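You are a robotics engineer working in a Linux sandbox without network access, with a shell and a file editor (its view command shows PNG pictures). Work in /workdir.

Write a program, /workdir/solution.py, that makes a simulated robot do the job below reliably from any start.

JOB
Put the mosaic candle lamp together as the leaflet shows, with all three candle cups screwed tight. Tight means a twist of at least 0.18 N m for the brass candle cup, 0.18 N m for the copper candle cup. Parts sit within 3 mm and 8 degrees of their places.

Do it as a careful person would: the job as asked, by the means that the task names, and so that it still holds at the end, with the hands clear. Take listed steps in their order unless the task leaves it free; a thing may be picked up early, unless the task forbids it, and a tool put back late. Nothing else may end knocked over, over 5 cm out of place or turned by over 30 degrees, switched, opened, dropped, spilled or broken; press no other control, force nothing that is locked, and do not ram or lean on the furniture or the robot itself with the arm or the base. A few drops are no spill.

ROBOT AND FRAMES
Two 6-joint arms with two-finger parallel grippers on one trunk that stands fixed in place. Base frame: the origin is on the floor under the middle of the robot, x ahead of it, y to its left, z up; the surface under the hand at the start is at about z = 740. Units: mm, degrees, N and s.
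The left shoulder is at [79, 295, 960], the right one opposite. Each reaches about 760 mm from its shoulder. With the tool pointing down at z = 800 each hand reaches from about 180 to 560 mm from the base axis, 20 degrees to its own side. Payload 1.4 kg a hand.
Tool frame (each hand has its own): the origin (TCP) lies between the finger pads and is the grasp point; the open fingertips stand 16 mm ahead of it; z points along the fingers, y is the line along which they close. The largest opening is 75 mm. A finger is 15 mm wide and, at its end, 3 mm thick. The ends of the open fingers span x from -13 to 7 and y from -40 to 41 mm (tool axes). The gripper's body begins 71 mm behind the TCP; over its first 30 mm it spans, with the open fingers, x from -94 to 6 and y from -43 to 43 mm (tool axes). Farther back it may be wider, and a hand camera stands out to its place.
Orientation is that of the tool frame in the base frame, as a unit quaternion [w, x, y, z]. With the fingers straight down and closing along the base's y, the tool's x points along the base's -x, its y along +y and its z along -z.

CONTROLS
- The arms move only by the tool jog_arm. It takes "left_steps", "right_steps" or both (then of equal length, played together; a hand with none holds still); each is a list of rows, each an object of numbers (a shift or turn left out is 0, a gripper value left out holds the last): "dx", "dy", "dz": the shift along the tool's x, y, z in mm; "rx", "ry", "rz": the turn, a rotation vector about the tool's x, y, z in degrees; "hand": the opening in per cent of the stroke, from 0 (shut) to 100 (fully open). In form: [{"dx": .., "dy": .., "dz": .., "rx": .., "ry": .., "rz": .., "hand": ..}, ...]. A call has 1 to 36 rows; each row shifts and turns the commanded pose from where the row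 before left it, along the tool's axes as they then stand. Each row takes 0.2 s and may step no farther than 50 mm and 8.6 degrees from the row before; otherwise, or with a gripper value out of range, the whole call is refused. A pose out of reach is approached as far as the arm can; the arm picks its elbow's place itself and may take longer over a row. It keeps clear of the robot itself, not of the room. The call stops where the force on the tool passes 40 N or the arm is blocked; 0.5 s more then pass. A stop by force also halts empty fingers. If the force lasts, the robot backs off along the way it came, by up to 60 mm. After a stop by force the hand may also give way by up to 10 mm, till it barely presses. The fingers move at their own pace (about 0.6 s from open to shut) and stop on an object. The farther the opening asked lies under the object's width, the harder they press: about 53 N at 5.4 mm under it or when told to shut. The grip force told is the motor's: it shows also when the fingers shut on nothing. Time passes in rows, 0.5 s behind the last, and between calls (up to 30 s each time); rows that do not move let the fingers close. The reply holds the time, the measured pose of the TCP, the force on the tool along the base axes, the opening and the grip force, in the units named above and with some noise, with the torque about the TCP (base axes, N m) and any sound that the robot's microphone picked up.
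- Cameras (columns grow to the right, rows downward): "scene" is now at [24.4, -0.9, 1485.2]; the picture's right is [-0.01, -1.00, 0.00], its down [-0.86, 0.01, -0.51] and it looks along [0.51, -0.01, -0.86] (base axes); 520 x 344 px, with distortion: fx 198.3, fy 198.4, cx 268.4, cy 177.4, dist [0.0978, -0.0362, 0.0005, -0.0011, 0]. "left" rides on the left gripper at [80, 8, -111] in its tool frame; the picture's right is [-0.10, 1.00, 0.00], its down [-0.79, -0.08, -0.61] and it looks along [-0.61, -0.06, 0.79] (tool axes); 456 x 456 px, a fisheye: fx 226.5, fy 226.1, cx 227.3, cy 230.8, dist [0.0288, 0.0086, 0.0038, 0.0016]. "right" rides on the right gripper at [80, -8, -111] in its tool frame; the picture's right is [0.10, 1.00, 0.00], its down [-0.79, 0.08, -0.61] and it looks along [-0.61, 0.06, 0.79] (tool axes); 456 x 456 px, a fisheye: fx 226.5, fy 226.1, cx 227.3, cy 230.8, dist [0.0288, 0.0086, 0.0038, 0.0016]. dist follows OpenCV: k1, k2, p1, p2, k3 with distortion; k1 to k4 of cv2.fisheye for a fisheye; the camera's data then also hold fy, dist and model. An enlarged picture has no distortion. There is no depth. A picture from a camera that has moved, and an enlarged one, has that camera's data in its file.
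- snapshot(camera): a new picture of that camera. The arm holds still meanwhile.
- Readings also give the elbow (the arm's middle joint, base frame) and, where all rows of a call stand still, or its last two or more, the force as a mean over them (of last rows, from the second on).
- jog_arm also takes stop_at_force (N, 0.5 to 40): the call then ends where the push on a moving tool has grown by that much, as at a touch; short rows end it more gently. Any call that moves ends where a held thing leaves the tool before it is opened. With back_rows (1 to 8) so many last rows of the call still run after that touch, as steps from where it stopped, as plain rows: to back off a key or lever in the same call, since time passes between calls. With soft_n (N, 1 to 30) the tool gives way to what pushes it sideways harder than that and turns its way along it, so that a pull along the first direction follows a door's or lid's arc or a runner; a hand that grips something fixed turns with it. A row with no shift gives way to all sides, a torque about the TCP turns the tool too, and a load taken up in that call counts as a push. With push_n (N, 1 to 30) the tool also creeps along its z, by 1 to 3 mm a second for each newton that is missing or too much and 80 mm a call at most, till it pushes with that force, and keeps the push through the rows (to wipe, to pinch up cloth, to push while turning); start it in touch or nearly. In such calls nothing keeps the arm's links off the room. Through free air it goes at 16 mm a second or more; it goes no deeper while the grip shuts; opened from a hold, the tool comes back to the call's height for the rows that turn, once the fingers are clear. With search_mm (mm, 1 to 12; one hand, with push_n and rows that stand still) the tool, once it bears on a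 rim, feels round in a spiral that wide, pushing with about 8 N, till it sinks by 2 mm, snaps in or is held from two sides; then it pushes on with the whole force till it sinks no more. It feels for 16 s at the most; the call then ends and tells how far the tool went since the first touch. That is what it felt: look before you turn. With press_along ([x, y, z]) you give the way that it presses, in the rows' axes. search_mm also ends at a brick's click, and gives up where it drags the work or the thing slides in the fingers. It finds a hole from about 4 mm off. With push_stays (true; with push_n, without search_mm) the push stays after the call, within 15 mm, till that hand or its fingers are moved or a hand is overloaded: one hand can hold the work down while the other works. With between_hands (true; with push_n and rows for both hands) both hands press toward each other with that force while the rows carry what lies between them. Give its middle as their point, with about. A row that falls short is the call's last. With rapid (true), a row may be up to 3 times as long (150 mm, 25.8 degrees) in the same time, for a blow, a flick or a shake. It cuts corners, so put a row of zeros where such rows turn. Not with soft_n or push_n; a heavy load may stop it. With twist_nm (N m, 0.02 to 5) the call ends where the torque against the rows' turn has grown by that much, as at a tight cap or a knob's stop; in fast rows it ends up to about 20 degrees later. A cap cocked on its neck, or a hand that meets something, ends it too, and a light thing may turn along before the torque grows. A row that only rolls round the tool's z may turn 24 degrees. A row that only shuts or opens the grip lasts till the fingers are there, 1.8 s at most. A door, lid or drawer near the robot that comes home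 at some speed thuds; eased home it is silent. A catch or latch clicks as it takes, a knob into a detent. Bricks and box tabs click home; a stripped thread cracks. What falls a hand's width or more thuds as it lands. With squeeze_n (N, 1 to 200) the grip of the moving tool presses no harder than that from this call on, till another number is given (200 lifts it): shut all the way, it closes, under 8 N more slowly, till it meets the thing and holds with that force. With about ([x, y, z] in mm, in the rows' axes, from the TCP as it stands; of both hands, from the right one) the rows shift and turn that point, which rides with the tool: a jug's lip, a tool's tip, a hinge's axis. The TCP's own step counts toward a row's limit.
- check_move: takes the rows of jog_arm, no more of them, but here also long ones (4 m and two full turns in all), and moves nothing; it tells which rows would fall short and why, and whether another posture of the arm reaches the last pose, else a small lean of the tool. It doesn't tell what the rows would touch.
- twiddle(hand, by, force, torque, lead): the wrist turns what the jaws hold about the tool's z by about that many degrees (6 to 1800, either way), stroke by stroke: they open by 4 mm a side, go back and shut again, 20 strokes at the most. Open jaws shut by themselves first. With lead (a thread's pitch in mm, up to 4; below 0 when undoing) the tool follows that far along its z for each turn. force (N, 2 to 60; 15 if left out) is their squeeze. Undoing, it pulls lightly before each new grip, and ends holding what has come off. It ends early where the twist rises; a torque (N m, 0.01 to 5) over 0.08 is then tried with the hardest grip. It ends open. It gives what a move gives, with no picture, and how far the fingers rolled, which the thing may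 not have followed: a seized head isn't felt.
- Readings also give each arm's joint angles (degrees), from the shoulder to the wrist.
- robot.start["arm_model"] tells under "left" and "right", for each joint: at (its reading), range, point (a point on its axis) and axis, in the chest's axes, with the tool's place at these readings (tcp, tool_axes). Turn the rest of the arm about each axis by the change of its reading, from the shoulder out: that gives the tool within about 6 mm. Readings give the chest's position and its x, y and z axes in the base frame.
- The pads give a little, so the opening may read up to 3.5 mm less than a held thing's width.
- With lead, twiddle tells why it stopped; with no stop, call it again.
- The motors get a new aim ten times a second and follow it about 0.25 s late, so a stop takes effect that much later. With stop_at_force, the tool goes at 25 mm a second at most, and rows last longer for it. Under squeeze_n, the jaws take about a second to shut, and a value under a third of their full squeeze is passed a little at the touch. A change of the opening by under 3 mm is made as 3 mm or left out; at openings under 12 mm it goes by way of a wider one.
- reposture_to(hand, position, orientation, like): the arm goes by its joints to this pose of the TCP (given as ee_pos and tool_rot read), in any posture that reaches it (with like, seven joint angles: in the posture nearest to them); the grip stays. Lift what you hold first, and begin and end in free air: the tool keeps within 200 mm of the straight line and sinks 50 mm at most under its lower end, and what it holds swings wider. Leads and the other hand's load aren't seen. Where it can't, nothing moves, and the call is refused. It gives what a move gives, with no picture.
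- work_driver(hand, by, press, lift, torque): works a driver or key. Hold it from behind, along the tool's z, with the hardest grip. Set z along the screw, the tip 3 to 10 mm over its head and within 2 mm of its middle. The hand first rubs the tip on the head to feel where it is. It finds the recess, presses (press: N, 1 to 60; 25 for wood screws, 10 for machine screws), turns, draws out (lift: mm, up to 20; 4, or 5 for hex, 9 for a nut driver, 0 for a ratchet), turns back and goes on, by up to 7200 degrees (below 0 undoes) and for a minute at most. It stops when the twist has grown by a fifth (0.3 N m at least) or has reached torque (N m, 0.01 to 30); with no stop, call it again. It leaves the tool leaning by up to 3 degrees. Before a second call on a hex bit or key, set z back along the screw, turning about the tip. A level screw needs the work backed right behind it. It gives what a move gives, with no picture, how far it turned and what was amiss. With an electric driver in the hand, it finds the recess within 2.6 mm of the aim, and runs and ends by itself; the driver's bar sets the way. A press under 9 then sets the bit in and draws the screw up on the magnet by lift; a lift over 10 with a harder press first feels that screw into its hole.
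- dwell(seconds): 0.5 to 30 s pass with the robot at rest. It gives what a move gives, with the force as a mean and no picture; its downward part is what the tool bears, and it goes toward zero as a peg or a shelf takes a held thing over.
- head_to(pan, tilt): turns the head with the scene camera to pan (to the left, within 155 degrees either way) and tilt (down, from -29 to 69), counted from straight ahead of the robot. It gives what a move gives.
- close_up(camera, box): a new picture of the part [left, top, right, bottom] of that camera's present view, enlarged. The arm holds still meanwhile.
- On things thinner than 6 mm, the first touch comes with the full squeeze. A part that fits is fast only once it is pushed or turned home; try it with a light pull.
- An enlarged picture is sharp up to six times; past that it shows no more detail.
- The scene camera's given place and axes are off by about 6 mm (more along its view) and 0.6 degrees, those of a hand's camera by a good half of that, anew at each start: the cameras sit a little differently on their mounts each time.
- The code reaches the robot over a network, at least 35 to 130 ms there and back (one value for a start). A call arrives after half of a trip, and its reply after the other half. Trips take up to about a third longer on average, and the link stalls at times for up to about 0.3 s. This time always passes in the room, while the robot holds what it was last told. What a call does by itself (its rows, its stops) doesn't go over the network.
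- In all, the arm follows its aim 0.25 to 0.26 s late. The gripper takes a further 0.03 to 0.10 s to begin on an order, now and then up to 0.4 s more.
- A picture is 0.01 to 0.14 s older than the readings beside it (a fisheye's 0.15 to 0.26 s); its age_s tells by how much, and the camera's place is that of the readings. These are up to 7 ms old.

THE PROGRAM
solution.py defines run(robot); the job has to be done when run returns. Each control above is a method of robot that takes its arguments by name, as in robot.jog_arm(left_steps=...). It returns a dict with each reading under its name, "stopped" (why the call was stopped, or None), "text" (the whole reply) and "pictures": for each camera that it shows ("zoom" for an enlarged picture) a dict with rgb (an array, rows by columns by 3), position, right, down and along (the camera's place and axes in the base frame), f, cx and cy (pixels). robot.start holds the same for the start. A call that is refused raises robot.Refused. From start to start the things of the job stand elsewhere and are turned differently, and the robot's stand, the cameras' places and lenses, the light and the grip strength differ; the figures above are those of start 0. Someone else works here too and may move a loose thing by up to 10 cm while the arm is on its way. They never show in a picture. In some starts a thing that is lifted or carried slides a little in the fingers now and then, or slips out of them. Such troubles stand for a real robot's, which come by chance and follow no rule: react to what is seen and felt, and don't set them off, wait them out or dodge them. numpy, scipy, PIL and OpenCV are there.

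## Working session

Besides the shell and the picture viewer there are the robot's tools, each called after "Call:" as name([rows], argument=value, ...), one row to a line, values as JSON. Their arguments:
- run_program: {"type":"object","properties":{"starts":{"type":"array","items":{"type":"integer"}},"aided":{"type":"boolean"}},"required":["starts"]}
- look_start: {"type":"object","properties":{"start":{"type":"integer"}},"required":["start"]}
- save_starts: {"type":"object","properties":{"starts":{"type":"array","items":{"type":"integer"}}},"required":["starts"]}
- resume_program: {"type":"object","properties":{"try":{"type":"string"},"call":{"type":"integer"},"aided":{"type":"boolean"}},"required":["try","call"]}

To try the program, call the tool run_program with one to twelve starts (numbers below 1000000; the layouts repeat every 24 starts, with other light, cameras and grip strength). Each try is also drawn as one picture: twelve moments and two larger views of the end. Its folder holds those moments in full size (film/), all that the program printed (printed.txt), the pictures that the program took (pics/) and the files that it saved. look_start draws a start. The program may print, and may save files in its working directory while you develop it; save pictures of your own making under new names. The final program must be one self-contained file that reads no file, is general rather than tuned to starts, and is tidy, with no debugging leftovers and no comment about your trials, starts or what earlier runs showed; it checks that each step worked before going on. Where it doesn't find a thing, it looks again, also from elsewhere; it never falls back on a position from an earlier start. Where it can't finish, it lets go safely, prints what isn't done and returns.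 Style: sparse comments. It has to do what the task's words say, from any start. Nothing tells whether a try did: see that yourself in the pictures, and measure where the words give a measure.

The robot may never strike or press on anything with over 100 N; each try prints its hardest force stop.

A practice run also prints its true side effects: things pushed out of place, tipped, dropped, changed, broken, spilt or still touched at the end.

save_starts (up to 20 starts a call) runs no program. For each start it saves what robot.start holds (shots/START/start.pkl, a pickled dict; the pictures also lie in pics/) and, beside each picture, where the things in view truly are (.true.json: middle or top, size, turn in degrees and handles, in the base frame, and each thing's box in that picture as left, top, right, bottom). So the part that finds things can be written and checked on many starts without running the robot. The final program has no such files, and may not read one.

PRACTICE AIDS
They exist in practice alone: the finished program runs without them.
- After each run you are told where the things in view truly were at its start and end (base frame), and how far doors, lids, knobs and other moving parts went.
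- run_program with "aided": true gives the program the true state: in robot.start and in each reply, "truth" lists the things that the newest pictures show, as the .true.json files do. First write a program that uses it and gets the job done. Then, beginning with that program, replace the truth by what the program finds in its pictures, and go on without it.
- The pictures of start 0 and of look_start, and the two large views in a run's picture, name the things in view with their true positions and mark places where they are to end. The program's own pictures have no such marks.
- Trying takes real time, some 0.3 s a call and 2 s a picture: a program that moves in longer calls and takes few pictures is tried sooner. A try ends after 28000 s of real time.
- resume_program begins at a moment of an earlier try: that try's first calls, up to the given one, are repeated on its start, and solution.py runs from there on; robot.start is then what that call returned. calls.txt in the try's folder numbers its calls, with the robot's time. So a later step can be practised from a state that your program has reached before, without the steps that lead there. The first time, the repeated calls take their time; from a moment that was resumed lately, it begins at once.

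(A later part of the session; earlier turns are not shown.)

```bash
cd /workdir && cat src/90_job.py
```

```text
# ---------------------------------------------------------------- the job

TIGHT = .38  # N m over the wrist's own friction: twice what is asked, as the reading is rough
THREAD = 3.2  # how far over its seat a cup rests before it is turned


class Job(Hands):
    def __init__(self, rig):
        super().__init__(rig)
        self.bar = next(thing for thing in self.missing if thing.kind == "bar")
        self.stacks, self.done, self.uncalibrated, self.slack_cup = {side: [] for side in (1, 0, -1)}, 0, list(rig.arms), None

    def fetch(self, thing, target=None, entry=None, keep_out=(), depth=0):
        """Gets a part into the right hand for the target, or else out of the way."""
        for _ in range(10):
            move = self.carry(thing, target, entry, keep_out)
            if move is None:
                blockers, space = self.crowding(thing)
                if blockers and depth < 3:
                    for other in blockers:
                        self.fetch(other, keep_out=[*keep_out, space], depth=depth + 1)
                elif thing is self.bar:
                    self.haul(thing)
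                else:
                    break
            else:
                self.pick(thing, move)
                if move.final:
                    return move
                self.set_down(thing, move)
                if target is None:
                    return None
        raise Trouble(f"no way to move the {thing}")

    def haul(self, thing):
        """Clears a way for the foot or the bar, and slides it."""
        for _ in range(8):
            move, blockers, space = self.drag_foot() if thing is self.foot else self.drag_bar(thing)
            if move is None:
                break
            if thing is self.foot:
                self.site = move.goal
                blockers += [other for other in self.trapped() if other not in blockers]
            if not blockers:
                return self.slide(thing, move)
            for other in blockers:
                self.fetch(other, keep_out=[space])
        raise Trouble(f"no way to slide the {thing}")

    def site_foot(self):
        """Brings the foot to where both arms reach the whole lamp."""
        if self.foot in self.missing:
            self.stale = True
            raise Trouble("the foot is not to be seen")
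        self.site = self.foot.T
        self.square_rod()
        for _ in range(3):
            self.haul(self.foot)
            self.square_rod()
            if awkwardness(self.foot.T) < awkwardness(self.site) + 3:
                break
        self.site, self.foot.fitted = self.foot.T, True

    def anchor(self, side):
        return self.bar if side else self.foot

    def seat_for(self, side, z):
        """A place on the lamp, in its anchor's frame."""
        if side:
            return pose([np.sign(self.bar.T[1, 0]) * side * ARM_REACH, 0, z - self.bar.seat[2, 3]])
        return inv(self.foot.T) @ across(self.foot.T) @ up(z)

    def look_at_lamp(self, arm, side, top, tries=2):
        anchor = self.anchor(side)
        T = anchor.T @ self.seat_for(side, 0)
        low = [-34, -34, min(top - 30, 114 if side else 159)] if side or len(self.stacks[0]) > 3 else [-66, -66, 0]
        frame = np.vstack([apply(T, box_corners(low, np.abs(low))[::2]), apply(T, box_corners([-15, -15, top], [15, 15, top]))])
        return self.look(arm, anchor, self.stacks[side], frame, apply(T, [0, 0, top]), tries)

    def inspect(self, arm, thing, side, z):
        """A part's pose as it is seen on the lamp, and that pose counted from its seat."""
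        anchor, (low, high) = self.anchor(side), EXTENT[thing.kind]
        home, below = anchor.T @ self.seat_for(side, z), [each for each in (anchor, *self.stacks[side]) if each is not thing]
        view = arm.close_up(apply(home, box_corners(np.minimum(low, -30) * [1, 1, .3] - 8, np.maximum(high, 30) + 8)))
        plays, doubt, rod = [HERE], (1.5, 1.5, 1, .003, .003, .002), anchor.T[:3, 3]
        if side:
            # The bar has play on the rod: it swings and see-saws.
            hinge, doubt = unit(np.cross(EZ, home[:3, 3] - rod)), (2, 2, 3, .02, .02, .02)
            plays = [nudge(np.r_[0, 0, 0, rad(dip * hinge + turn * EZ)], rod) for dip in (0, 2.5, 5) for turn in (0, -3, 3)]
        bases = [Fit([view], [(shape, play @ T) for each in below for shape, T in each.bodies], home[:3, 3], doubt, 7,
                     self.others(thing, *below), solids(thing.kind, play @ home)) for play in plays]
        best = np.argmax([base.match for base in bases])
        home = bases[best].M @ plays[best] @ home
        fit = max((Fit([view], solids(thing.kind, T), home[:3, 3], (2, 2, 3, .04, .04, .05), 4, self.others(thing))
                   for T in (thing.T, *up(np.array([0, 5, 10, 16])) @ home)), key=lambda fit: fit.match)
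        seen = fit.M @ fit.bodies[0][1]
        return (seen, inv(home) @ seen) if min(bases[best].match, fit.match) > .5 and fit.count > 35 else (None, None)

    def confirm(self, thing, side, z, arm=None):
        """Looks, from other places too if need be, whether a part sits where it belongs."""
        anchor, perch = self.anchor(side), None
        thing.carrier, thing.seat = anchor, self.seat_for(side, z)
        for yaws in [()] * bool(arm) + [(-15, 0, 15), (45, 60, 75), (-45, -60, -75)]:
            if yaws:
                arm = self.viewpoint(self.nearest_arms(thing), thing, yaws, [0, 15, 30], [90, 120, 150, 180])
            if arm:
                self.look_at_lamp(arm, side, z + HEIGHT[thing.kind])
                seen, off = self.inspect(arm, thing, side, z)
                if seen is not None:
                    if norm(off[:2, 3]) < 3.5 and off[2, 3] < 3.5 + THREAD * (thing.kind == "cup") and lean(off) < 7:
                        return self.enrol(thing, side, z, seen)
                    perch = seen
        if perch is None:
            self.lose(thing)
        else:
            base = pose([*perch[:2, 3], TABLE]) @ spin(2, heading(perch[:3, 0]))
            thing.put(base, inv(base) @ perch)
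        raise Trouble(f"the {thing} is not in its place")

    def enrol(self, thing, side, z, seen):
        thing.fitted = True
        if thing is self.bar:
            thing.put(seen, up(z), 1.5)
        else:
            self.stacks[side].append(thing)
        if thing.kind == "cup":
            self.slack_cup = thing
        else:
            self.done += 1

    def aside(self, arm, tool, points):
        """The pose nearest to the given one from which the load does not hide the points."""
        view, rows = arm.blind_view(), self.rows()
        shifts = np.array([(x, y, 0) for x in range(-72, 73, 8) for y in range(-72, 73, 8)])
        for T in pose(shifts[np.argsort(norm(shifts, axis=1))]) @ tool:
            X = apply(arm.tool @ inv(T), points)
            if (view.shows(X).all() and not any(hides(shape, apply(inv(P), X), apply(inv(P), view.eye)).any() for shape, P in arm.load.bodies)
                    and effort(arm, T[None], arm.gap, rows, [0])[0] < NEVER
                    and clearance(carried(SKIN[arm.load.kind], T[None] @ arm.load.seat), rows)[0] > 4):
                return T
        return tool

    def seek(self, arm):
        """Feels round for the hole, and follows it down."""
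        down = -arm.read[2, :3]
        arm.play([], rest=3, push_n=3, search_mm=4, press_along=[float(d) for d in down])

    def present(self, thing, move, side, z, top):
        """Brings the held part over its place."""
        arm, anchor, seat, entry = move.arm, self.anchor(side), self.seat_for(side, z), top - z
        mouth = apply(anchor.T @ seat @ up(entry), box_corners([-9, -9, -6], [9, 9, 0]))
        self.hover(arm, self.aside(arm, up(entry + 22) @ self.placing(thing, move, anchor.T @ seat), mouth), move.grip.opening)
        self.check_load(arm)
        anchor.loosen(1.5)
        if self.look_at_lamp(arm, side, top) is None:
            self.stale = True
            raise Trouble("the lamp is not where it was")
        self.go(arm, up(entry + 20) @ self.placing(thing, move, anchor.T @ seat))

    def line_up(self, thing, move, side, z, top):
        """Centres the held part just over the rod or stud; gives the tool's pose at which it would be home."""
        arm, anchor, seat = move.arm, self.anchor(side), self.seat_for(side, z)
        place = righted(move.place, thing, anchor.T @ seat)
        for _ in range(3):
            arm.settle(up(top - z + 12) @ place, 1.5)
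            seen = self.look_at_lamp(arm, side, top, 1)
            self.check_load(arm)
            home = (anchor.T if seen is None else seen) @ seat
            place = righted(move.place, thing, home)
            if norm((thing.T - home)[:2, 3]) < 1.5:
                break
        return place

    def thread_on(self, arm, place, entry):
        """Lowers a part over the rod or stud, or into its cup; tells whether it got home."""
        left = arm.lower(up(entry - 6) @ place, 2) + entry - 6
        for attempt in range(4):
            if left < entry - 3:
                left = arm.lower(up(-5) @ place, 4, .3) - 5
            elif attempt:
                break
            if arm.load is self.bar and 3 < left < 18:
                left = self.key_bar(arm, place)
            if left < 3:
                return True
            self.seek(arm)
            left = (arm.tool - place)[2, 3]
        return False

    def key_bar(self, arm, place):
        """Turns the bar to and fro on the rod's shoulder till its square hole takes."""
        for angle in rad([6, -6, 12, -12, 19, -19, 26, -26, 33, -33, 40, -40]):
            turned = nudge(np.r_[np.zeros(5), angle], self.foot.middle) @ place
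            arm.settle(up(16) @ turned, 2, 2)
            left = arm.lower(up(-5) @ turned, 3, .3) - 5
            if left < 3:
                self.rig.belief.x[self.foot.slot[2]] += angle
                break
        return left

    def set_on_stud(self, arm, place, side, z):
        """Lowers a cup onto its thread. The bar tips under a push, so only a look tells whether it has entered."""
        arm.lower(up(1) @ place, 2)
        for attempt in range(2):
            if attempt:
                self.seek(arm)
            seen, off = self.inspect(arm, arm.load, side, z)
            if seen is not None and off[2, 3] < THREAD + 2.5 and norm(off[:2, 3]) < 2.5:
                return True
        return False

    def step(self, kind, colour, side, z, top):
        for thing in self.missing:
            if thing.bound_for == (side, z):
                thing.bound_for = None
                self.missing.remove(thing)
                self.things.append(thing)
                return self.confirm(thing, side, z)
        choice = [thing for thing in self.loose() if (thing.kind, thing.colour) == (kind, colour)]
        if not choice:
            self.stale = True
            raise Trouble(f"no {colour} {kind} is to be seen")
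        thing = max(choice, key=lambda thing: (thing.raised, side * thing.T[1, 3]))
        move = self.fetch(thing, self.anchor(side).T @ self.seat_for(side, z), top - z + 22)
        arm, thing.bound_for = move.arm, (side, z)
        self.present(thing, move, side, z, top)
        for _ in range(4):
            place = self.line_up(thing, move, side, z, top)
            if self.set_on_stud(arm, place, side, z) if kind == "cup" else self.thread_on(arm, place, top - z):
                break
            T = arm.tool
            arm.shift(T, up(top - z + 12 - (T - place)[2, 3]) @ T, pace=10, rest=2)
        else:
            raise Trouble(f"the {thing} does not go on")
        thing.carrier, thing.seat, thing.bound_for = self.anchor(side), self.seat_for(side, z), None
        self.let_go(arm)
        self.confirm(thing, side, z, arm)

    def widest_stroke(self, cup):
        """The arm that can turn the cup farthest in one go, and the headings from and to which."""
        yaws, rows, best = np.arange(-176, 177, 4.0), self.rows([cup], self.lamp()), (0, None, 0, 0)
        poses = cup.T @ up(28) @ spin(2, -heading(cup.T[:3, 0])) @ aimed(rad(yaws), 0)
        for arm in self.nearest_arms(cup):
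            q, room = arm.solve(poses)
            free = (effort(arm, poses, 42, rows, [0, 35]) < NEVER) & (room > 3) & (np.abs(q[:, 5]) < Q_HIGH[5] - rad(8))
            for usable, run in itertools.groupby(zip(free, yaws), lambda each: each[0]):
                run = [yaw for _, yaw in run]
                if usable and run[-1] - run[0] > best[0] + 20:
                    best = run[-1] - run[0], arm, run[-1], run[0]
        if best[1] is None:
            raise Trouble(f"no room to turn the {cup}")
        return best[1:]

    def tighten(self, arm, T):
        """Twists with the hardest grip; tells whether the cup bore that, and how far the hand has turned."""
        arm.roll(T, 8, rest=3)
        idle, turned = arm.reading("ft_torque")[2], 8
        arm.fingers(0, squeeze_n=200, rest=4)
        while True:
            arm.roll(T @ spin(2, rad(turned)), 5, rest=3)
            torque, turned = arm.reading("ft_torque")[2] - idle, turned + 5
            if torque > TIGHT or torque < (turned - 13) * .008 or turned > 50:
                return torque > TIGHT, turned

    def square_bar(self, arm, T):
        """Tightening has swung the bar to the end of its play; this swings it back, by the cup at T."""
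        rod = self.foot.T
        angle = np.clip(wrap(heading(rod[:3, 0]) - heading((T - rod)[:3, 3]), np.pi / 2), 0, rad(6))
        turn = nudge(np.r_[np.zeros(5), angle], rod[:3, 3])
        arm.fingers(0, squeeze_n=12, rest=4)
        arm.settle(turn @ T)
        self.bar.put(turn @ self.bar.T, self.bar.seat, 1.5)

    def screw(self, cup, side, z):
        """Runs a cup down with a light grip, which slips when it is home, and then tightens it."""
        arm, first, last = self.widest_stroke(cup)
        self.use(arm)
        self.hover(arm, pose(cup.T[:3, 3] + 63 * EZ) @ aimed(rad(first), 0), 42)
        tight, total = False, 0
        while total < 2600:
            self.anchor(side).loosen(2)
            self.look_at_lamp(arm, side, z + HEIGHT["cup"])
            seen, off = self.inspect(arm, cup, side, z)
            if seen is None:
                raise Trouble(f"the {cup} is not to be seen on its stud")
            T, turned = pose([*seen[:2, 3], TABLE + z + 28]) @ aimed(rad(first), 0), 0
            arm.settle(T, 2, 3)
            if tight:
                if off[2, 3] > 2:
                    raise Trouble(f"the {cup} binds before it is home")
                if side < 0:
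                    self.square_bar(arm, T)
                self.slack_cup, self.done = None, self.done + 1
                return self.let_go(arm)
            if off[2, 3] < .8 or total > 1000:
                tight, turned = self.tighten(arm, T)
            if not tight:
                arm.fingers(0, squeeze_n=12, rest=4)
                if arm.gap < 20 or arm.roll(T @ spin(2, rad(turned)), first - last - turned, 1.5):
                    raise Trouble(f"the {cup} does not turn")
                total, turned = total + first - last, first - last
            arm.fingers(42, rest=2)
            arm.roll(T @ spin(2, rad(turned)), -turned, -1.5 * (not tight), rest=2)
        raise Trouble(f"the {cup} does not get tight")

    def advance(self):
        for arm in self.rig.arms:
            self.back_off(arm)
        loaded = [arm for arm in self.rig.arms if arm.load]
        if self.stale:
            self.survey()
        elif loaded:
            self.unload(loaded[0])
        elif self.uncalibrated:
            self.calibrate(self.uncalibrated[0])
            del self.uncalibrated[0]
        elif not self.foot.fitted:
            self.site_foot()
        elif self.slack_cup:
            self.screw(self.slack_cup, *STEPS[self.done][2:4])
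        else:
            self.step(*STEPS[self.done])

    def assemble(self):
        """Works through the leaflet; whatever goes wrong is tidied up, looked at anew and tried again."""
        setbacks = collections.Counter()
        while self.done < len(STEPS):
            try:
                self.advance()
            except MISHAPS:
                stage = self.done, self.foot.fitted
                setbacks[stage] += 1
                if setbacks[stage] > 15:
                    raise

    def withdraw(self):
        for arm in self.rig.arms * 3:
            with contextlib.suppress(*MISHAPS):
                self.back_off(arm)
                if arm.load:
                    self.unload(arm)
                self.park(arm)


def run(robot):
    job = Job(Rig(robot))
    try:
        job.assemble()
        print("The lamp is put together and its three cups are tight.")
    except MISHAPS as trouble:
        print(f"Stopped: {trouble}. Not done:", ", ".join(f"{colour} {kind}" for kind, colour, *_ in STEPS[job.done:]))
    job.withdraw()
```

```bash
cd /workdir && cat src/50_robot.py src/65_space.py
```

```text
# ---------------------------------------------------------------- arms and cameras

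STROKE = 75.0


class Rig:
    """The link to the robot, with its newest readings."""

    def __init__(self, robot):
        self.robot, self.reply, self.belief = robot, robot.start, Belief()
        self.arms = [Arm(self, name) for name in SIDE]
        self.head = Head(self)

    def call(self, name, **arguments):
        try:
            reply = getattr(self.robot, name)(**arguments)
        except self.robot.Refused as refusal:
            raise Trouble(f"{name} refused: {refusal}") from None
        if "left_ee_pos" in reply:
            self.reply = reply
            for arm in self.arms:
                arm.read = arm.bias @ arm.reported
        return reply


class Camera:
    """Takes pictures and places them where the camera is believed to be."""

    def view(self, picture):
        view = View(picture, screens=self.screens())
        view.slot, view.model = self.slot, self.model()
        view.T = view.model(self.rig.belief.x[self.slot])
        return view

    def blind_view(self):
        return self.view(self.sample)

    def snapshot(self, box=None):
        if box is None:
            picture = self.rig.call("snapshot", camera=self.name)["pictures"][self.name]
        else:
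            picture = self.rig.call("close_up", camera=self.name, box=[int(b) for b in box])["pictures"]["zoom"]
        self.read = View(picture).T @ inv(self.mount)
        return self.view(picture)

    def close_up(self, points):
        wide = self.blind_view()
        U = wide.project(points)
        half = np.clip(((U.max(0) - U.min(0)) / wide.size).max() / 2, 1 / 12, .36) * wide.size
        middle = np.clip((U.max(0) + U.min(0)) / 2, half + 1, wide.size - half - 1)
        return self.snapshot(np.r_[middle - half, middle + half])


class Head(Camera):
    def __init__(self, rig):
        self.rig, self.name, self.sample = rig, "scene", rig.reply["pictures"]["scene"]
        self.read, self.mount, self.slot = View(self.sample).T, HERE, rig.belief.add(np.zeros(6), SCENE_DOUBT)

    def model(self):
        read = self.read
        return lambda x: read @ nudge(x, np.zeros(3))

    def screens(self):
        return []

    def turn(self, pan, tilt):
        self.rig.call("head_to", pan=pan, tilt=tilt)
        self.rig.call("dwell", seconds=.5)
        return self.snapshot()


class Arm(Camera):
    def __init__(self, rig, name):
        self.rig, self.name, self.side, self.sample = rig, name, SIDE[name], rig.reply["pictures"][name]
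        belief, camera = rig.belief, View(self.sample).T
        self.mount = pose(LENS * [1, self.side, 1], (inv(self.reported) @ camera)[:3, :3])
        self.read = self.aim = camera @ inv(self.mount)
        self.bias, self.load, self.way_out = pose((self.read - self.reported)[:3, 3]), None, (0, STROKE)
        self.slot = belief.add(ARM_GUESS, ARM_DOUBT)
        # The readings are truest in the middle of the arm's own side of the table.
        middle = pose([430, 300 * self.side, 800]) @ DOWN
        q = joints(self.side, middle)[0]
        H = belief.slopes(self.slot, lambda x: true_tool(self.side, q, x), middle[:3, 3])[:3]
        belief.learn(H, H @ belief.P @ H.T + 9 * np.eye(3), (middle - true_tool(self.side, q, self.errors))[:3, 3], 0)

    def reading(self, key):
        return self.rig.reply[f"{self.name}_{key}"]

    @property
    def reported(self):
        return pose(self.reading("ee_pos"), Rotation.from_quat(np.roll(self.reading("tool_rot"), -1)).as_matrix())

    @property
    def q(self):
        return joints(self.side, self.read)[0]

    @property
    def gap(self):
        return self.reading("finger_gap")

    @property
    def push(self):
        return self.reading("wrist_force")[2]

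    @property
    def errors(self):
        return self.rig.belief.x[self.slot]

    @property
    def tool(self):
        return true_tool(self.side, self.q, self.errors)

    def model(self):
        q = self.q
        return lambda x: true_tool(self.side, q, x) @ nudge(x[14:], self.mount[:3, 3]) @ self.mount

    def screens(self):
        return gripper_screens(self.tool, self.gap)

    def solve(self, T):
        """Joint readings at which the tool truly stands at T, and the room left to the limits."""
        x = self.errors
        q, room = joints(self.side, inv(nudge(x[8:14], shoulder(self.side))) @ T, lambda q: droop(self.side, q, x))
        return q, room

    def reading_at(self, T):
        return frames(self.side, self.solve(T)[0])[6]

    def play(self, path, opening=None, rest=1, **options):
        """Commands these poses (as read) row by row; tells why it stopped early, if it did."""
        path = np.array([self.aim, *path])
        steps = inv(path[:-1]) @ path[1:]
        rows = [dict(zip(("dx", "dy", "dz", "rx", "ry", "rz"), map(float, [*s[:3, 3], *deg(rotvec(s))]))) for s in steps]
        rows += [{"dz": 0.0} for _ in range(rest)]
        if opening is not None:
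            rows[0]["hand"] = float(np.clip(opening / STROKE, 0, 1) * 100)
        for first in range(0, len(rows), 36):
            stopped = self.rig.call("jog_arm", **{self.name + "_steps": rows[first:first + 36]}, **options)["stopped"]
            if stopped:
                break
        self.aim = self.read if stopped or "push_n" in options else path[-1]
        return stopped

    def shift(self, start, end, pace=25, **options):
        """Moves the command along a straight line by as much as takes the tool from start to end."""
        count = int(max(norm((end - start)[:3, 3]) / pace, deg(norm(rotvec(inv(start) @ end))) / 7)) + 1
        path = self.reading_at(between(start, end, np.arange(count + 1) / count))
        return self.play(path[1:] @ inv(path[0]) @ self.aim, **options)

    def line(self, T, **options):
        return self.shift(self.tool, T, **options)

    def miss(self, T):
        d = inv(T) @ self.tool
        return norm(d[:3, 3]) + deg(norm(rotvec(d)))

    def settle(self, T, within=1.0, tries=5):
        for _ in range(tries):
            if self.miss(T) < within:
                break
            self.line(T)

    def lower(self, goal, step=3, steer=1.0):
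        """Sinks to the goal, or till something bears the hand; tells how far above the goal it stays."""
        strain, sent = 0, 0
        while True:
            T = self.tool
            height = (T - goal)[2, 3]
            if height < .7:
                return height
            drop = np.clip(height, 2, step if steer == 1 else np.clip(height / 4 - 2, step, 9))
            stopped = self.shift(T, up(-drop) @ between(T, up(height) @ goal, steer), rest=2)
            sent += drop
            strain = max(0, strain + drop - 1.3 * (T - self.tool)[2, 3]) * (sent > 6)
            if stopped or strain > np.interp(self.push, [2, 3, 8, 9, 14], [9, 3, 3, .5, -.1]):
                self.shift(T, up(0 if stopped else max(strain, self.push / 3)) @ T)
                return (self.tool - goal)[2, 3]

    def roll(self, T, by, sink=0, **options):
        """Turns the tool from T about its own z, by degrees."""
        share = np.linspace(0, 1, int(abs(by) / 8.3) + 2)
        q = self.solve(up(-sink * np.sqrt(share)) @ T @ spin(2, rad(by) * share))[0]
        return self.play(frames(self.side, q[1:] - q[0] + joints(self.side, self.aim)[0])[6], **options)

    def sweep(self, stations, **options):
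        """Moves through these joint angles."""
        path, q = [], self.q
        for goal in stations:
            count = 1
            while True:
                poses = frames(self.side, np.linspace(q, goal, count + 1))[6]
                steps = inv(poses[:-1]) @ poses[1:]
                if norm(steps[:, :3, 3], axis=1).max() < 36 and deg(norm(rotvec(steps), axis=1)).max() < 7.5:
                    break
                count += 1
            path, q = [*path, *poses[1:]], goal
        lag = between(inv(self.read) @ self.aim, HERE, np.minimum(np.arange(1, len(path) + 1) / 6, 1))
        stopped = self.play(np.array(path) @ lag, rest=3, **options)
        self.aim = between(self.aim, self.read, .3)
        return stopped

    def fingers(self, opening, **options):
        self.play([], opening, **options)


# ---------------------------------------------------------------- free space

# Upright blocks with rounded corners: x, half length, half width, corner radius, bottom, top.
BLOCKS = {
    "foot": [(0, 0, 0, 72, 0, 12), (0, 0, 0, 66, 12, 17), (0, 0, 0, 50, 17, 25), (0, 0, 0, 22, 25, 32), (0, 4, 4, 0, 32, 114), (0, 0, 0, 4, 114, 173)],
    "bell": [(0, 0, 0, 21.8, 0, 15), (0, 0, 0, 16, 15, 26)],
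    "ball": [(0, 0, 0, 25, 0, 38), (0, 0, 0, 19, 38, 44)],
    "bar": [(0, 95, 7.5, 0, 0, 12), (0, 15, 16, 0, 0, 12), *[(x, 0, 0, r, 0, top) for x in (-95, 95) for r, top in ((16, 12), (4, 25))]],
    "column": [(0, 0, 0, 14, 0, 45)],
    "pan": [(0, 0, 0, 30, 0, 12)],
    "cup": [(0, 0, 0, 14, 0, 34)],
    "candle": [(0, 0, 0, 9.2, 0, 45)],
    "shade": [(0, 0, 0, 30, 0, 62), (0, 0, 0, 26, 62, 80)],
    "leaflet": [(97 + z * .29, 97 - z * .29, 210, 0, z, z + 33) for z in range(0, 260, 33)],
}
# The robot's platform, shoulders and mast: x, y, heading, half length, half width, corner radius, bottom, top.
ROBOT_BODY = np.array([(0, 0, 0, 180, 450, 5, 600, 862), (60, 300, 0, 0, 0, 80, 840, 1030), (60, -300, 0, 0, 0, 80, 840, 1030),
                       (-60, 0, 0, 0, 0, 70, 840, 1500)], float)


def parking(side):
    return pose([230, 480 * side, 1050]) @ aimed(rad(45 * side), rad(20))


def parked(side):
    return 170, 420 * side, 0, 0, 0, 130, 1020, 1400


def blocks(kind, T, pad=0):
    if T[2, 2] > .9:
        rows = [(*apply(T, [x, 0, 0])[:2], heading(T[:3, 0]), a, b, r, T[2, 3] + z0, T[2, 3] + z1) for x, a, b, r, z0, z1 in BLOCKS[kind]]
    else:
        low, high = EXTENT[kind]
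        middle, half = apply(T, (low + high) / 2), (high - low) / 2
        turn = heading(T[:3, 2 if abs(T[2, 2]) < .7 and kind != "bar" else 0])
        a, b, c = np.abs(spin(2, -turn)[:3, :3] @ T[:3, :3]) @ half
        rows = [(*middle[:2], turn, a, b, 0, middle[2] - c, middle[2] + c)]
    return np.array(rows, float) + [0, 0, 0, 0, 0, pad, -pad, pad]


def skin(kind):
    """Points on a part's outside, as spheres (x, y, z, radius)."""
    out = []
    for x, a, b, r, z0, z1 in BLOCKS[kind]:
        if r:
            turn = np.linspace(0, 2 * np.pi, int(r * .45) + 4, endpoint=False)
            ring = np.c_[x + r * np.cos(turn), r * np.sin(turn)]
        else:
            ring = [(x + u, v) for u in np.linspace(-a, a, int(a / 7) + 2) for v in (-b, b)]
        out += [(*p, z, 0) for p in ring for z in np.linspace(z0, z1, int((z1 - z0) / 25) + 2)]
    return np.array(out, float)


def finger_spheres():
    out = []
    for z in (14.5, 9, 2, -6, -16, -28, -42, -54, -64):
        back = np.interp(-z, [-16, 0, 42, 60], [-6, -14, -50, -94])
        r = np.interp(-z, [-16, 8, 70], [3, 7, 27]) / 2
        for x in np.linspace(7 - min(r, 6), back + min(r, 6), int((7 - back) / (9 - z / 6)) + 2):
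            out += [(x, y, z, min(r, 6)) for y in {min(r, 6), 2 * r - min(r, 6)}]
    return np.array(out)


SKIN = {kind: skin(kind) for kind in BLOCKS}
FINGER_SPHERES = finger_spheres()
PALM_SPHERES = np.array(
    [(x, y, -78, 8) for x in np.linspace(-88, 0, 7) for y in np.linspace(-38, 38, 6)]
    + [(x, y, -64, 6) for x in np.linspace(-88, -30, 7) for y in np.linspace(-36, 36, 9)]
    + [(x, y, -92, 12) for x in (-84, -44, -4) for y in (-33, 0, 33)]
    + [(-44, 0, -118, 34), (-44, 0, -180, 72), (86, -6, -120, 14.5), (86, 6, -120, 14.5)]
    + [(x, 0, -128, 8) for x in range(-5, 80, 12)], float)


def hand_spheres(opening):
    finger = FINGER_SPHERES + [0, opening / 2, 0, 0]
    return np.vstack([finger, finger * [1, -1, 1, 1], PALM_SPHERES])


def carried(spheres, T):
    X = apply(T, spheres[:, :3])
    return np.concatenate([X, np.broadcast_to(spheres[:, 3:], X.shape[:-1] + (1,))], -1)


def forearm(side, q):
    elbow, wrist = (F[:, None, :3, 3] for F in frames(side, q)[2:4])
    X = elbow + (wrist - elbow) * np.linspace(0, 1, 5)[:, None]
    return np.concatenate([X, X[..., :1] * 0 + 55], -1)


def gaps(S, rows, far=40):
    """Least distance from each set of spheres to each block, up to far."""
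    out, shape = np.full((len(S), len(rows)), float(far)), S.shape[:2]
    x, y, z, size = np.ascontiguousarray(S.reshape(-1, 4).T, np.float32)
    low, owner = z - size, np.repeat(np.arange(shape[0]), shape[1])
    for k, (cx, cy, turn, a, b, r, z0, z1) in enumerate(rows):
        i = np.flatnonzero(low < z1 + far)
        i = i[np.maximum(np.abs(x[i] - cx), np.abs(y[i] - cy)) - size[i] < a + b + r + far]
        if len(i):
            dx, dy, c, s = x[i] - cx, y[i] - cy, np.cos(turn), np.sin(turn)
            u, v = np.abs(dx * c + dy * s) - a, np.abs(dy * c - dx * s) - b
            flat = np.hypot(u.clip(0), v.clip(0)) + np.maximum(u, v).clip(max=0) - r
            high = np.maximum(z0 - z[i], z[i] - z1)
            np.minimum.at(out[:, k], owner[i], np.hypot(flat.clip(0), high.clip(0)) + np.maximum(flat, high).clip(max=0) - size[i])
    return out


def clearance(S, rows, far=40):
    return gaps(S, rows, far).min(1, initial=far)


def over_table(S):
    return (S[..., 2] - S[..., 3]).min(-1) - TABLE
```

```bash
cd /workdir && cat src/80_bench.py src/85_hands.py
```

```text
# ---------------------------------------------------------------- keeping track of the things

FAIR_MATCH, GOOD_MATCH = .38, .55
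PLATFORM = (Block((-180, -450, 600), (172, 450, 850)), HERE)


class Bench(Planner):
    """Moves the arms about in free air and keeps the places of the things up to date."""

    def __init__(self, rig):
        super().__init__(rig)
        self.missing = [Thing(rig.belief, *part) for part in PARTS]
        self.foot, self.top, self.alarms, self.stale = self.missing[0], None, [], True

    def others(self, *skip):
        groups = [solids("leaflet", T) for T in self.leaflets] + [thing.bodies for thing in self.things if thing not in skip]
        return sum(groups, [PLATFORM])

    def travel(self, arm, T, opening=None):
        q, room = arm.solve(T)
        if room < -3:
            raise Trouble(f"the {arm.name} arm cannot reach there")
        if arm.sweep(self.route(arm, q, max(arm.gap, opening or 0)), opening=opening):
            raise Trouble(f"the {arm.name} arm met something")

    def park(self, arm):
        if arm.miss(parking(arm.side)) > 70:
            self.travel(arm, parking(arm.side))

    def use(self, arm):
        self.park(self.rig.arms[arm.side > 0])

    def lose(self, thing):
        self.things.remove(thing)
        self.missing.append(thing)
        thing.carrier, thing.fitted, self.stale = None, False, True

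    def gather(self, chart, region):
        """Looks for the missing parts in a chart."""
        wanted = [(thing.kind, thing.colour) for thing in self.missing]
        for part, base, seat, _ in find(chart, region, wanted, self.others()):
            thing = next(thing for thing in self.missing if (thing.kind, thing.colour) == part)
            thing.put(base, seat, 12)
            fit = Sighting([chart], thing, thing.bodies, thing.middle, self.others())
            if fit.match > .3 and fit.surprise < 2:
                fit.accept()
            self.missing.remove(thing)
            self.things.append(thing)

    def survey(self):
        """Charts the table with the head camera, and with the hands' where that is not enough."""
        head = self.rig.head
        for arm in self.rig.arms:
            self.park(arm)
        wide = head.turn(0, 58)
        chart = Chart([head.close_up(apply(wide.T, np.array([[u - .3, v - .198, 1], [u + .3, v + .198, 1]]) * 800))
                       for v in (-.195, .185) for u in (-.575, 0, .575)])
        if self.top is None:
            self.top = chart.table_top()
            self.leaflets = chart.leaflet(self.top)
        for thing in self.loose() + [thing for thing in self.things if thing is self.foot and len(self.lamp()) < 2]:
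            shown = chart.draw(thing.bodies) > 0
            if (chart.draw(self.others(thing))[shown] > 0).mean() < .4:
                fit = Sighting([chart], thing, thing.bodies, thing.middle, self.others(thing))
                if fit.match < .3 or chart.solid[shown].mean() < .5:
                    self.lose(thing)
        self.gather(chart, self.top)
        for y, x, tilt in ((230, 480, 20), (-230, 480, 20), (380, 330, -5), (-380, 330, -5), (150, 330, -5), (-150, 330, -5), (150, 600, 45), (-150, 600, 45)):
            arm, T = self.rig.arms[y < 0], pose([x, y, 1030]) @ aimed(0, rad(tilt))
            if self.missing and effort(arm, T[None], 60, self.rows(), [0])[0] < NEVER:
                self.use(arm)
                self.travel(arm, T)
                self.gather(Chart([arm.snapshot()]), self.top)
        self.stale = False

    def glance(self, arm, spot):
        """Makes sure that nothing unknown lies near the spot."""
        chart = Chart([arm.snapshot()])
        bare = self.top & chart.valid & ~morph(chart.draw(self.others()), cv2.MORPH_DILATE, disc(14))
        if 2 * (bare & chart.solid).sum() >= bare.sum():
            return
        X = on_table(*np.nonzero(morph(bare & chart.solid, cv2.MORPH_OPEN, disc(5))))
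        near = norm(X[:, :2] - spot[:2], axis=1) < 170
        for alarm in self.alarms:
            near &= norm(X - alarm, axis=1) > 25
        if near.any():
            self.alarms += list(X[near][::max(1, near.sum() // 20)])
            self.stale = True
            raise Trouble("something has been moved")

    def look(self, arm, thing, riders=(), frame=None, pivot=None, tries=2):
        """Takes a close look at a thing and what rides on it, and gives its pose as seen."""
        group = [thing, *riders]
        frame, pivot = (thing.corners(), thing.middle) if frame is None else (frame, pivot)
        turns = rad([0, -10, 10, -20, 20] if thing.lying else [0, -4, 4, -8, 8] if thing.kind == "bar" and not thing.fitted else [0])
        for attempt in range(tries):
            if attempt:
                thing.loosen(7)
            search = min(3 + 3 * np.sqrt(np.diag(thing.spread(arm.blind_view(), pivot)[1])[:3].max()), 32)
            view = arm.close_up((frame[:, None] + box_corners(-search, search)).reshape(-1, 3))
            bodies, others = [body for each in group for body in each.bodies], self.others(*group)
            fit = max((Sighting([view], thing, bodies, pivot, others, search, nudge(np.r_[np.zeros(5), turn], pivot)) for turn in turns),
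                      key=lambda fit: fit.match - .01 * fit.surprise)
            if fit.match > (FAIR_MATCH if norm(fit.found[:3]) < 8 else GOOD_MATCH) and fit.count > 40 and fit.surprise < 5:
                return fit.accept()
        return None

    def sight(self, arm, thing):
        """As look, for a thing that has to be there."""
        seen = self.look(arm, thing)
        if seen is None:
            if not thing.fitted:
                self.lose(thing)
            raise Trouble(f"the {thing} is not where it was")
        return seen

    def facing_right(self, arm, thing):
        """Checks which end of a lying part is which, and puts that right."""
        view = arm.close_up(thing.corners(8))
        flips = [nudge(np.r_[np.zeros(5), turn], thing.middle) @ thing.T for turn in (0, np.pi)]
        fits = [Fit([view], solids(thing.kind, T), thing.middle, (4, 4, 1, .01, .01, .2), 8, self.others(thing)) for T in flips]
        wrong = fits[1].match > max(fits[0].match, FAIR_MATCH)
        if wrong:
            thing.put(fits[1].M @ flips[1] @ inv(thing.seat), thing.seat)
        return not wrong

    def in_hand(self, arm):
        """Measures how the load sits between the fingers; tells whether it was seen there."""
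        thing, tool = arm.load, arm.tool
        axes, pads = np.kron(np.eye(2), tool[:3, :3]), apply(tool, [0, 0, 6])
        turns = [np.zeros(3), *(rad(a) * tool[:3, 1] for a in (-40, -20, 20, 40)), *(rad(a) * EZ for a in (-18, 18))]
        slips = [up(-drop) @ nudge(np.r_[0, 0, 0, turn], pads) for drop in (0, 15, 30) for turn in turns]
        for slide, guesses in ((3, slips[:1]), (10, slips)) if arm.gap > 4 else ():
            view = arm.close_up(np.vstack([apply(slip, thing.corners(slide + 2)) for slip in guesses[::len(turns)]]))
            doubt = axes @ np.diag(np.square([slide, 1.5, slide, slide / 100, slide / 50, slide / 100])) @ axes.T
            fit = max((Fit([view], solids(thing.kind, slip @ thing.T), pads, doubt, slide + 1) for slip in guesses),
                      key=lambda fit: fit.match * (fit.count > 40))
            if fit.match > GOOD_MATCH:
                thing.seat = inv(tool) @ fit.M @ fit.bodies[0][1]
                return True
        return False

    def square_rod(self):
        """Measures how the square part of the rod is turned."""
        foot, belief = self.foot, self.rig.belief
        for arm, yaws in itertools.product(self.nearest_arms(foot), (range(-30, 31, 15), (-75, -60, 60, 75), (-120, -90, 90, 120))):
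            if self.viewpoint([arm], foot, yaws, [15, 30, 45, 60], [120, 160, 200, 240]):
                self.sight(arm, foot)
                view = arm.close_up(apply(foot.T, box_corners([-12, -12, 85], [12, 12, 140])))
                fits = [Fit([view], solids("foot", foot.T @ turn)[1:], foot.middle, (1, 1, .01, .003, .003, .15), 2, self.others(foot))
                        for turn in spin(2, rad(np.arange(0, 90, 10)))]
                match, turn = np.array([(fit.match, heading((fit.M @ fit.bodies[0][1])[:3, 0])) for fit in fits]).T
                best = match.argmax()
                belief.reset(foot.slot[2:], turn[best], .01)
                if match[best] > match[np.abs(wrap(turn - turn[best], np.pi / 2)) > .08].max(initial=.5) + .08:
                    return

    def nearest_arms(self, thing):
        return sorted(self.rig.arms, key=lambda arm: norm(thing.middle - shoulder(arm.side)))

    def viewpoint(self, arms, thing, yaws, tilts, heights):
        """Takes the first of the arms that can get there to a safe pose from which its camera shows the thing."""
        poses = np.array([pose([*thing.middle[:2], thing.T[2, 3] + height]) @ spin(2, rad(yaw)) @ pose([back, 0, 0]) @ aimed(0, rad(tilt))
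                          for yaw in yaws for tilt in tilts for height in heights
                          for back in [100 - (height + 100) * np.tan(rad(min(tilt + 25, 55)))]])
        for arm in arms:
            costs = effort(arm, poses, 60, self.rows() + [0, 0, 0, 0, 0, 20, 0, 20], [0], 2)
            if costs.min() < NEVER:
                self.use(arm)
                self.travel(arm, poses[costs.argmin()], 60)
                return arm
        return None

    def calibrate(self, arm):
        """Looks at a few things from several postures, to learn how arm and camera are off."""
        marks = sorted((thing for thing in self.loose() if thing.kind not in ("cup", "bar")),
                       key=lambda thing: norm(thing.middle[:2] - [430, 250 * arm.side]))
        for yaw, tilt in ((0, 0), (-80, -22), (80, -22), (0, 45), (80, 20), (-80, 20)):
            if any(self.viewpoint([arm], mark, [yaw - 15, yaw, yaw + 15], [tilt], [150, 190]) for mark in marks[:4]):
                if not yaw and not tilt:
                    Fingers(arm).learn(arm)
                view = arm.blind_view()
                shown = [thing for thing in marks if view.shows(thing.corners(10), 50).all()
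                         and len(outline(view, thing.bodies, self.others(thing))) > .7 * len(outline(view, thing.bodies))]
                for thing in sorted(shown, key=lambda thing: norm(thing.middle - view.eye))[:3]:
                    if self.look(arm, thing) is None:
                        marks.remove(thing)
                        self.lose(thing)


# ---------------------------------------------------------------- picking up, setting down and sliding

SQUEEZE = {"shade": 25, "candle": 15}


def righted(tool, thing, goal):
    """The tool pose, near the planned one, that brings the held part to the goal."""
    T, axis = tool @ thing.seat, goal[:3, 2]
    if abs(axis[2]) < .9:
        axis = apply(spin(2, heading(T[:3, 2]) - heading(axis)), axis)
    turn = nudge(np.r_[np.zeros(3), swing(T[:3, 2], axis)], np.zeros(3))
    if thing.kind == "bar":
        turn = spin(2, wrap(heading(goal[:3, 0]) - heading((turn @ T)[:3, 0]), np.pi)) @ turn
    middle = [0, 0, HEIGHT[thing.kind] / 2]
    return pose(apply(goal, middle) - apply(turn @ T, middle)) @ turn @ tool


class Hands(Bench):
    def hover(self, arm, T, opening):
        """Goes to a pose from which the hand will work straight down, and notes the way back."""
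        self.travel(arm, T, None if arm.load else opening)
        arm.way_out = T[2, 3], opening

    def go(self, arm, T):
        if arm.line(T, rest=2):
            raise Trouble(f"the {arm.name} hand met something")
        arm.settle(T, 3, 2)

    def rise(self, arm):
        T = arm.tool
        if arm.way_out[0] - T[2, 3] > 8:
            arm.shift(T, up(arm.way_out[0] - T[2, 3]) @ T, pace=14, rest=2)
        arm.way_out = 0, arm.way_out[1]

    def let_go(self, arm):
        arm.fingers(arm.way_out[1], rest=3)
        arm.load = None
        self.rise(arm)

    def roomy(self, thing, move, tool):
        rows = self.rows([thing], self.things)
        return effort(move.arm, tool[None], move.grip.opening, rows, [0, 25])[0] < NEVER

    def take(self, thing, move):
        """Closes the hand on a part."""
        arm, grip, lift = move.arm, move.grip, lifts_for(thing.kind)[-1]
        thing.grips_tried[arm.name, grip.key] += 1
        self.use(arm)
        self.hover(arm, up(lift) @ thing.T @ move.hold, grip.opening)
        if thing.lying and not self.facing_right(arm, thing):
            raise Trouble(f"the {thing} lies the other way round")
        seen = self.sight(arm, thing)
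        self.glance(arm, thing.middle)
        if not self.roomy(thing, move, thing.T @ move.hold):
            raise Trouble(f"there is less room round the {thing} than it seemed")
        above = thing.corners()[:, 2].max() + 24 - (seen @ move.hold)[2, 3]
        for height in [above] * int(above < lift - 15) + [10]:
            self.go(arm, up(height) @ seen @ move.hold)
            seen = self.sight(arm, thing)
        arm.settle(up(8) @ seen @ move.hold, 2)
        if arm.lower(seen @ move.hold, 4) > 5:
            raise Trouble(f"the hand does not get down to the {thing}")
        arm.slack = inv(arm.read) @ arm.aim
        arm.fingers(0, squeeze_n=SQUEEZE.get(thing.kind, 200), rest=4)
        if not grip.width - 7 < arm.gap < grip.width + (9 if thing.lying else 3):
            thing.loosen(4)
            raise Trouble(f"the hand missed the {thing}")
        arm.width = arm.gap
        return seen

    def pick(self, thing, move):
        arm, seen = move.arm, self.take(thing, move)
        seat = inv(arm.tool) @ seen
        thing.carrier, thing.seat = arm, pose(-apply(seat, [0, 0, HEIGHT[thing.kind] / 2]) * EY) @ seat
        arm.load, arm.picked_at, arm.fumbles = thing, arm.tool, 0
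        self.rise(arm)
        self.check_load(arm)

    def check_load(self, arm):
        thing = arm.load
        if not self.in_hand(arm):
            raise Trouble(f"the {thing} has slipped")

    def placing(self, thing, move, goal):
        place = righted(move.place, thing, goal)
        if not self.roomy(thing, move, up(2) @ place):
            raise Trouble(f"the {thing} sits badly in the hand")
        return place

    def set_down(self, thing, move):
        arm, goal = move.arm, move.goal
        self.hover(arm, up(100) @ self.placing(thing, move, goal), move.grip.opening)
        self.glance(arm, goal[:3, 3])
        self.check_load(arm)
        self.go(arm, up(18) @ self.placing(thing, move, goal))
        self.check_load(arm)
        place = self.placing(thing, move, goal)
        arm.settle(up(14) @ place, 1.5)
        if arm.lower(up(-6) @ place) > 12:
            raise Trouble(f"something is in the way of the {thing}")
        seat = resting(thing.kind, min(PITCHES[thing.kind], key=lambda pitch: abs(pitch - lean(goal))))
        thing.put(pose(thing.middle) @ spin(2, heading(thing.T[:3, 0 if goal[2, 2] > .9 else 2])), seat)
        self.let_go(arm)
        self.sight(arm, thing)

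    def back_off(self, arm):
        """Draws a hand up out of a step that has gone wrong, and sees whether it has lost its load."""
        if arm.load is None and arm.way_out[0]:
            self.let_go(arm)
        self.rise(arm)
        if arm.load and arm.gap < 4:
            self.lose(arm.load)
            arm.load = None

    def unload(self, arm):
        """Sets the load down at a free place or, failing that, by feel where it came from."""
        thing, arm.fumbles = arm.load, arm.fumbles + 1
        move = arm.fumbles < 3 and self.in_hand(arm) and self.carry(thing)
        if move:
            return self.set_down(thing, move)
        self.hover(arm, up(110) @ arm.picked_at, min(arm.gap + 14, STROKE))
        self.go(arm, up(50) @ arm.picked_at)
        arm.lower(up(-4) @ arm.picked_at)
        self.lose(thing)
        self.let_go(arm)

    def slide(self, thing, move):
        """Drags a heavy part over the table. The hand bears most of the foot's weight, or it would tip."""
        self.take(thing, move)
        arm, at = move.arm, move.arm.tool
        seat, level, share = inv(at) @ thing.T, at[2, 3], 13 if thing is self.foot else 0
        path = [T for a, b in zip([at, *move.place], move.place) for T in between(a, b, [.5, 1])]
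        try:
            for T in [at] * 5 + path + path[-1:] * 4:
                rise = arm.tool[2, 3] - level
                ease = np.clip((arm.push + share) / 2, -3, np.clip(6 - rise, 0, 4)) if share else 0
                start = between(up(level - at[2, 3]) @ at, up(-rise) @ arm.tool, .3)
                if arm.shift(start, up(level + ease - T[2, 3]) @ T, pace=7, rest=0) or arm.miss(T) > 60 or arm.gap < arm.width - 5:
                    raise Trouble(f"the {thing} does not slide")
                at = T
        finally:
            flat = pose(((arm.tool - at) @ seat)[:3, 3] * [1, 1, 0]) @ at
            for T in between(arm.aim, arm.reading_at(flat) @ arm.slack, np.linspace(.1, 1, 10)):
                if arm.play([T]) or arm.push > 0:
                    break
            thing.put(arm.tool @ seat, doubt=4)
            self.let_go(arm)
        self.sight(arm, thing)
```

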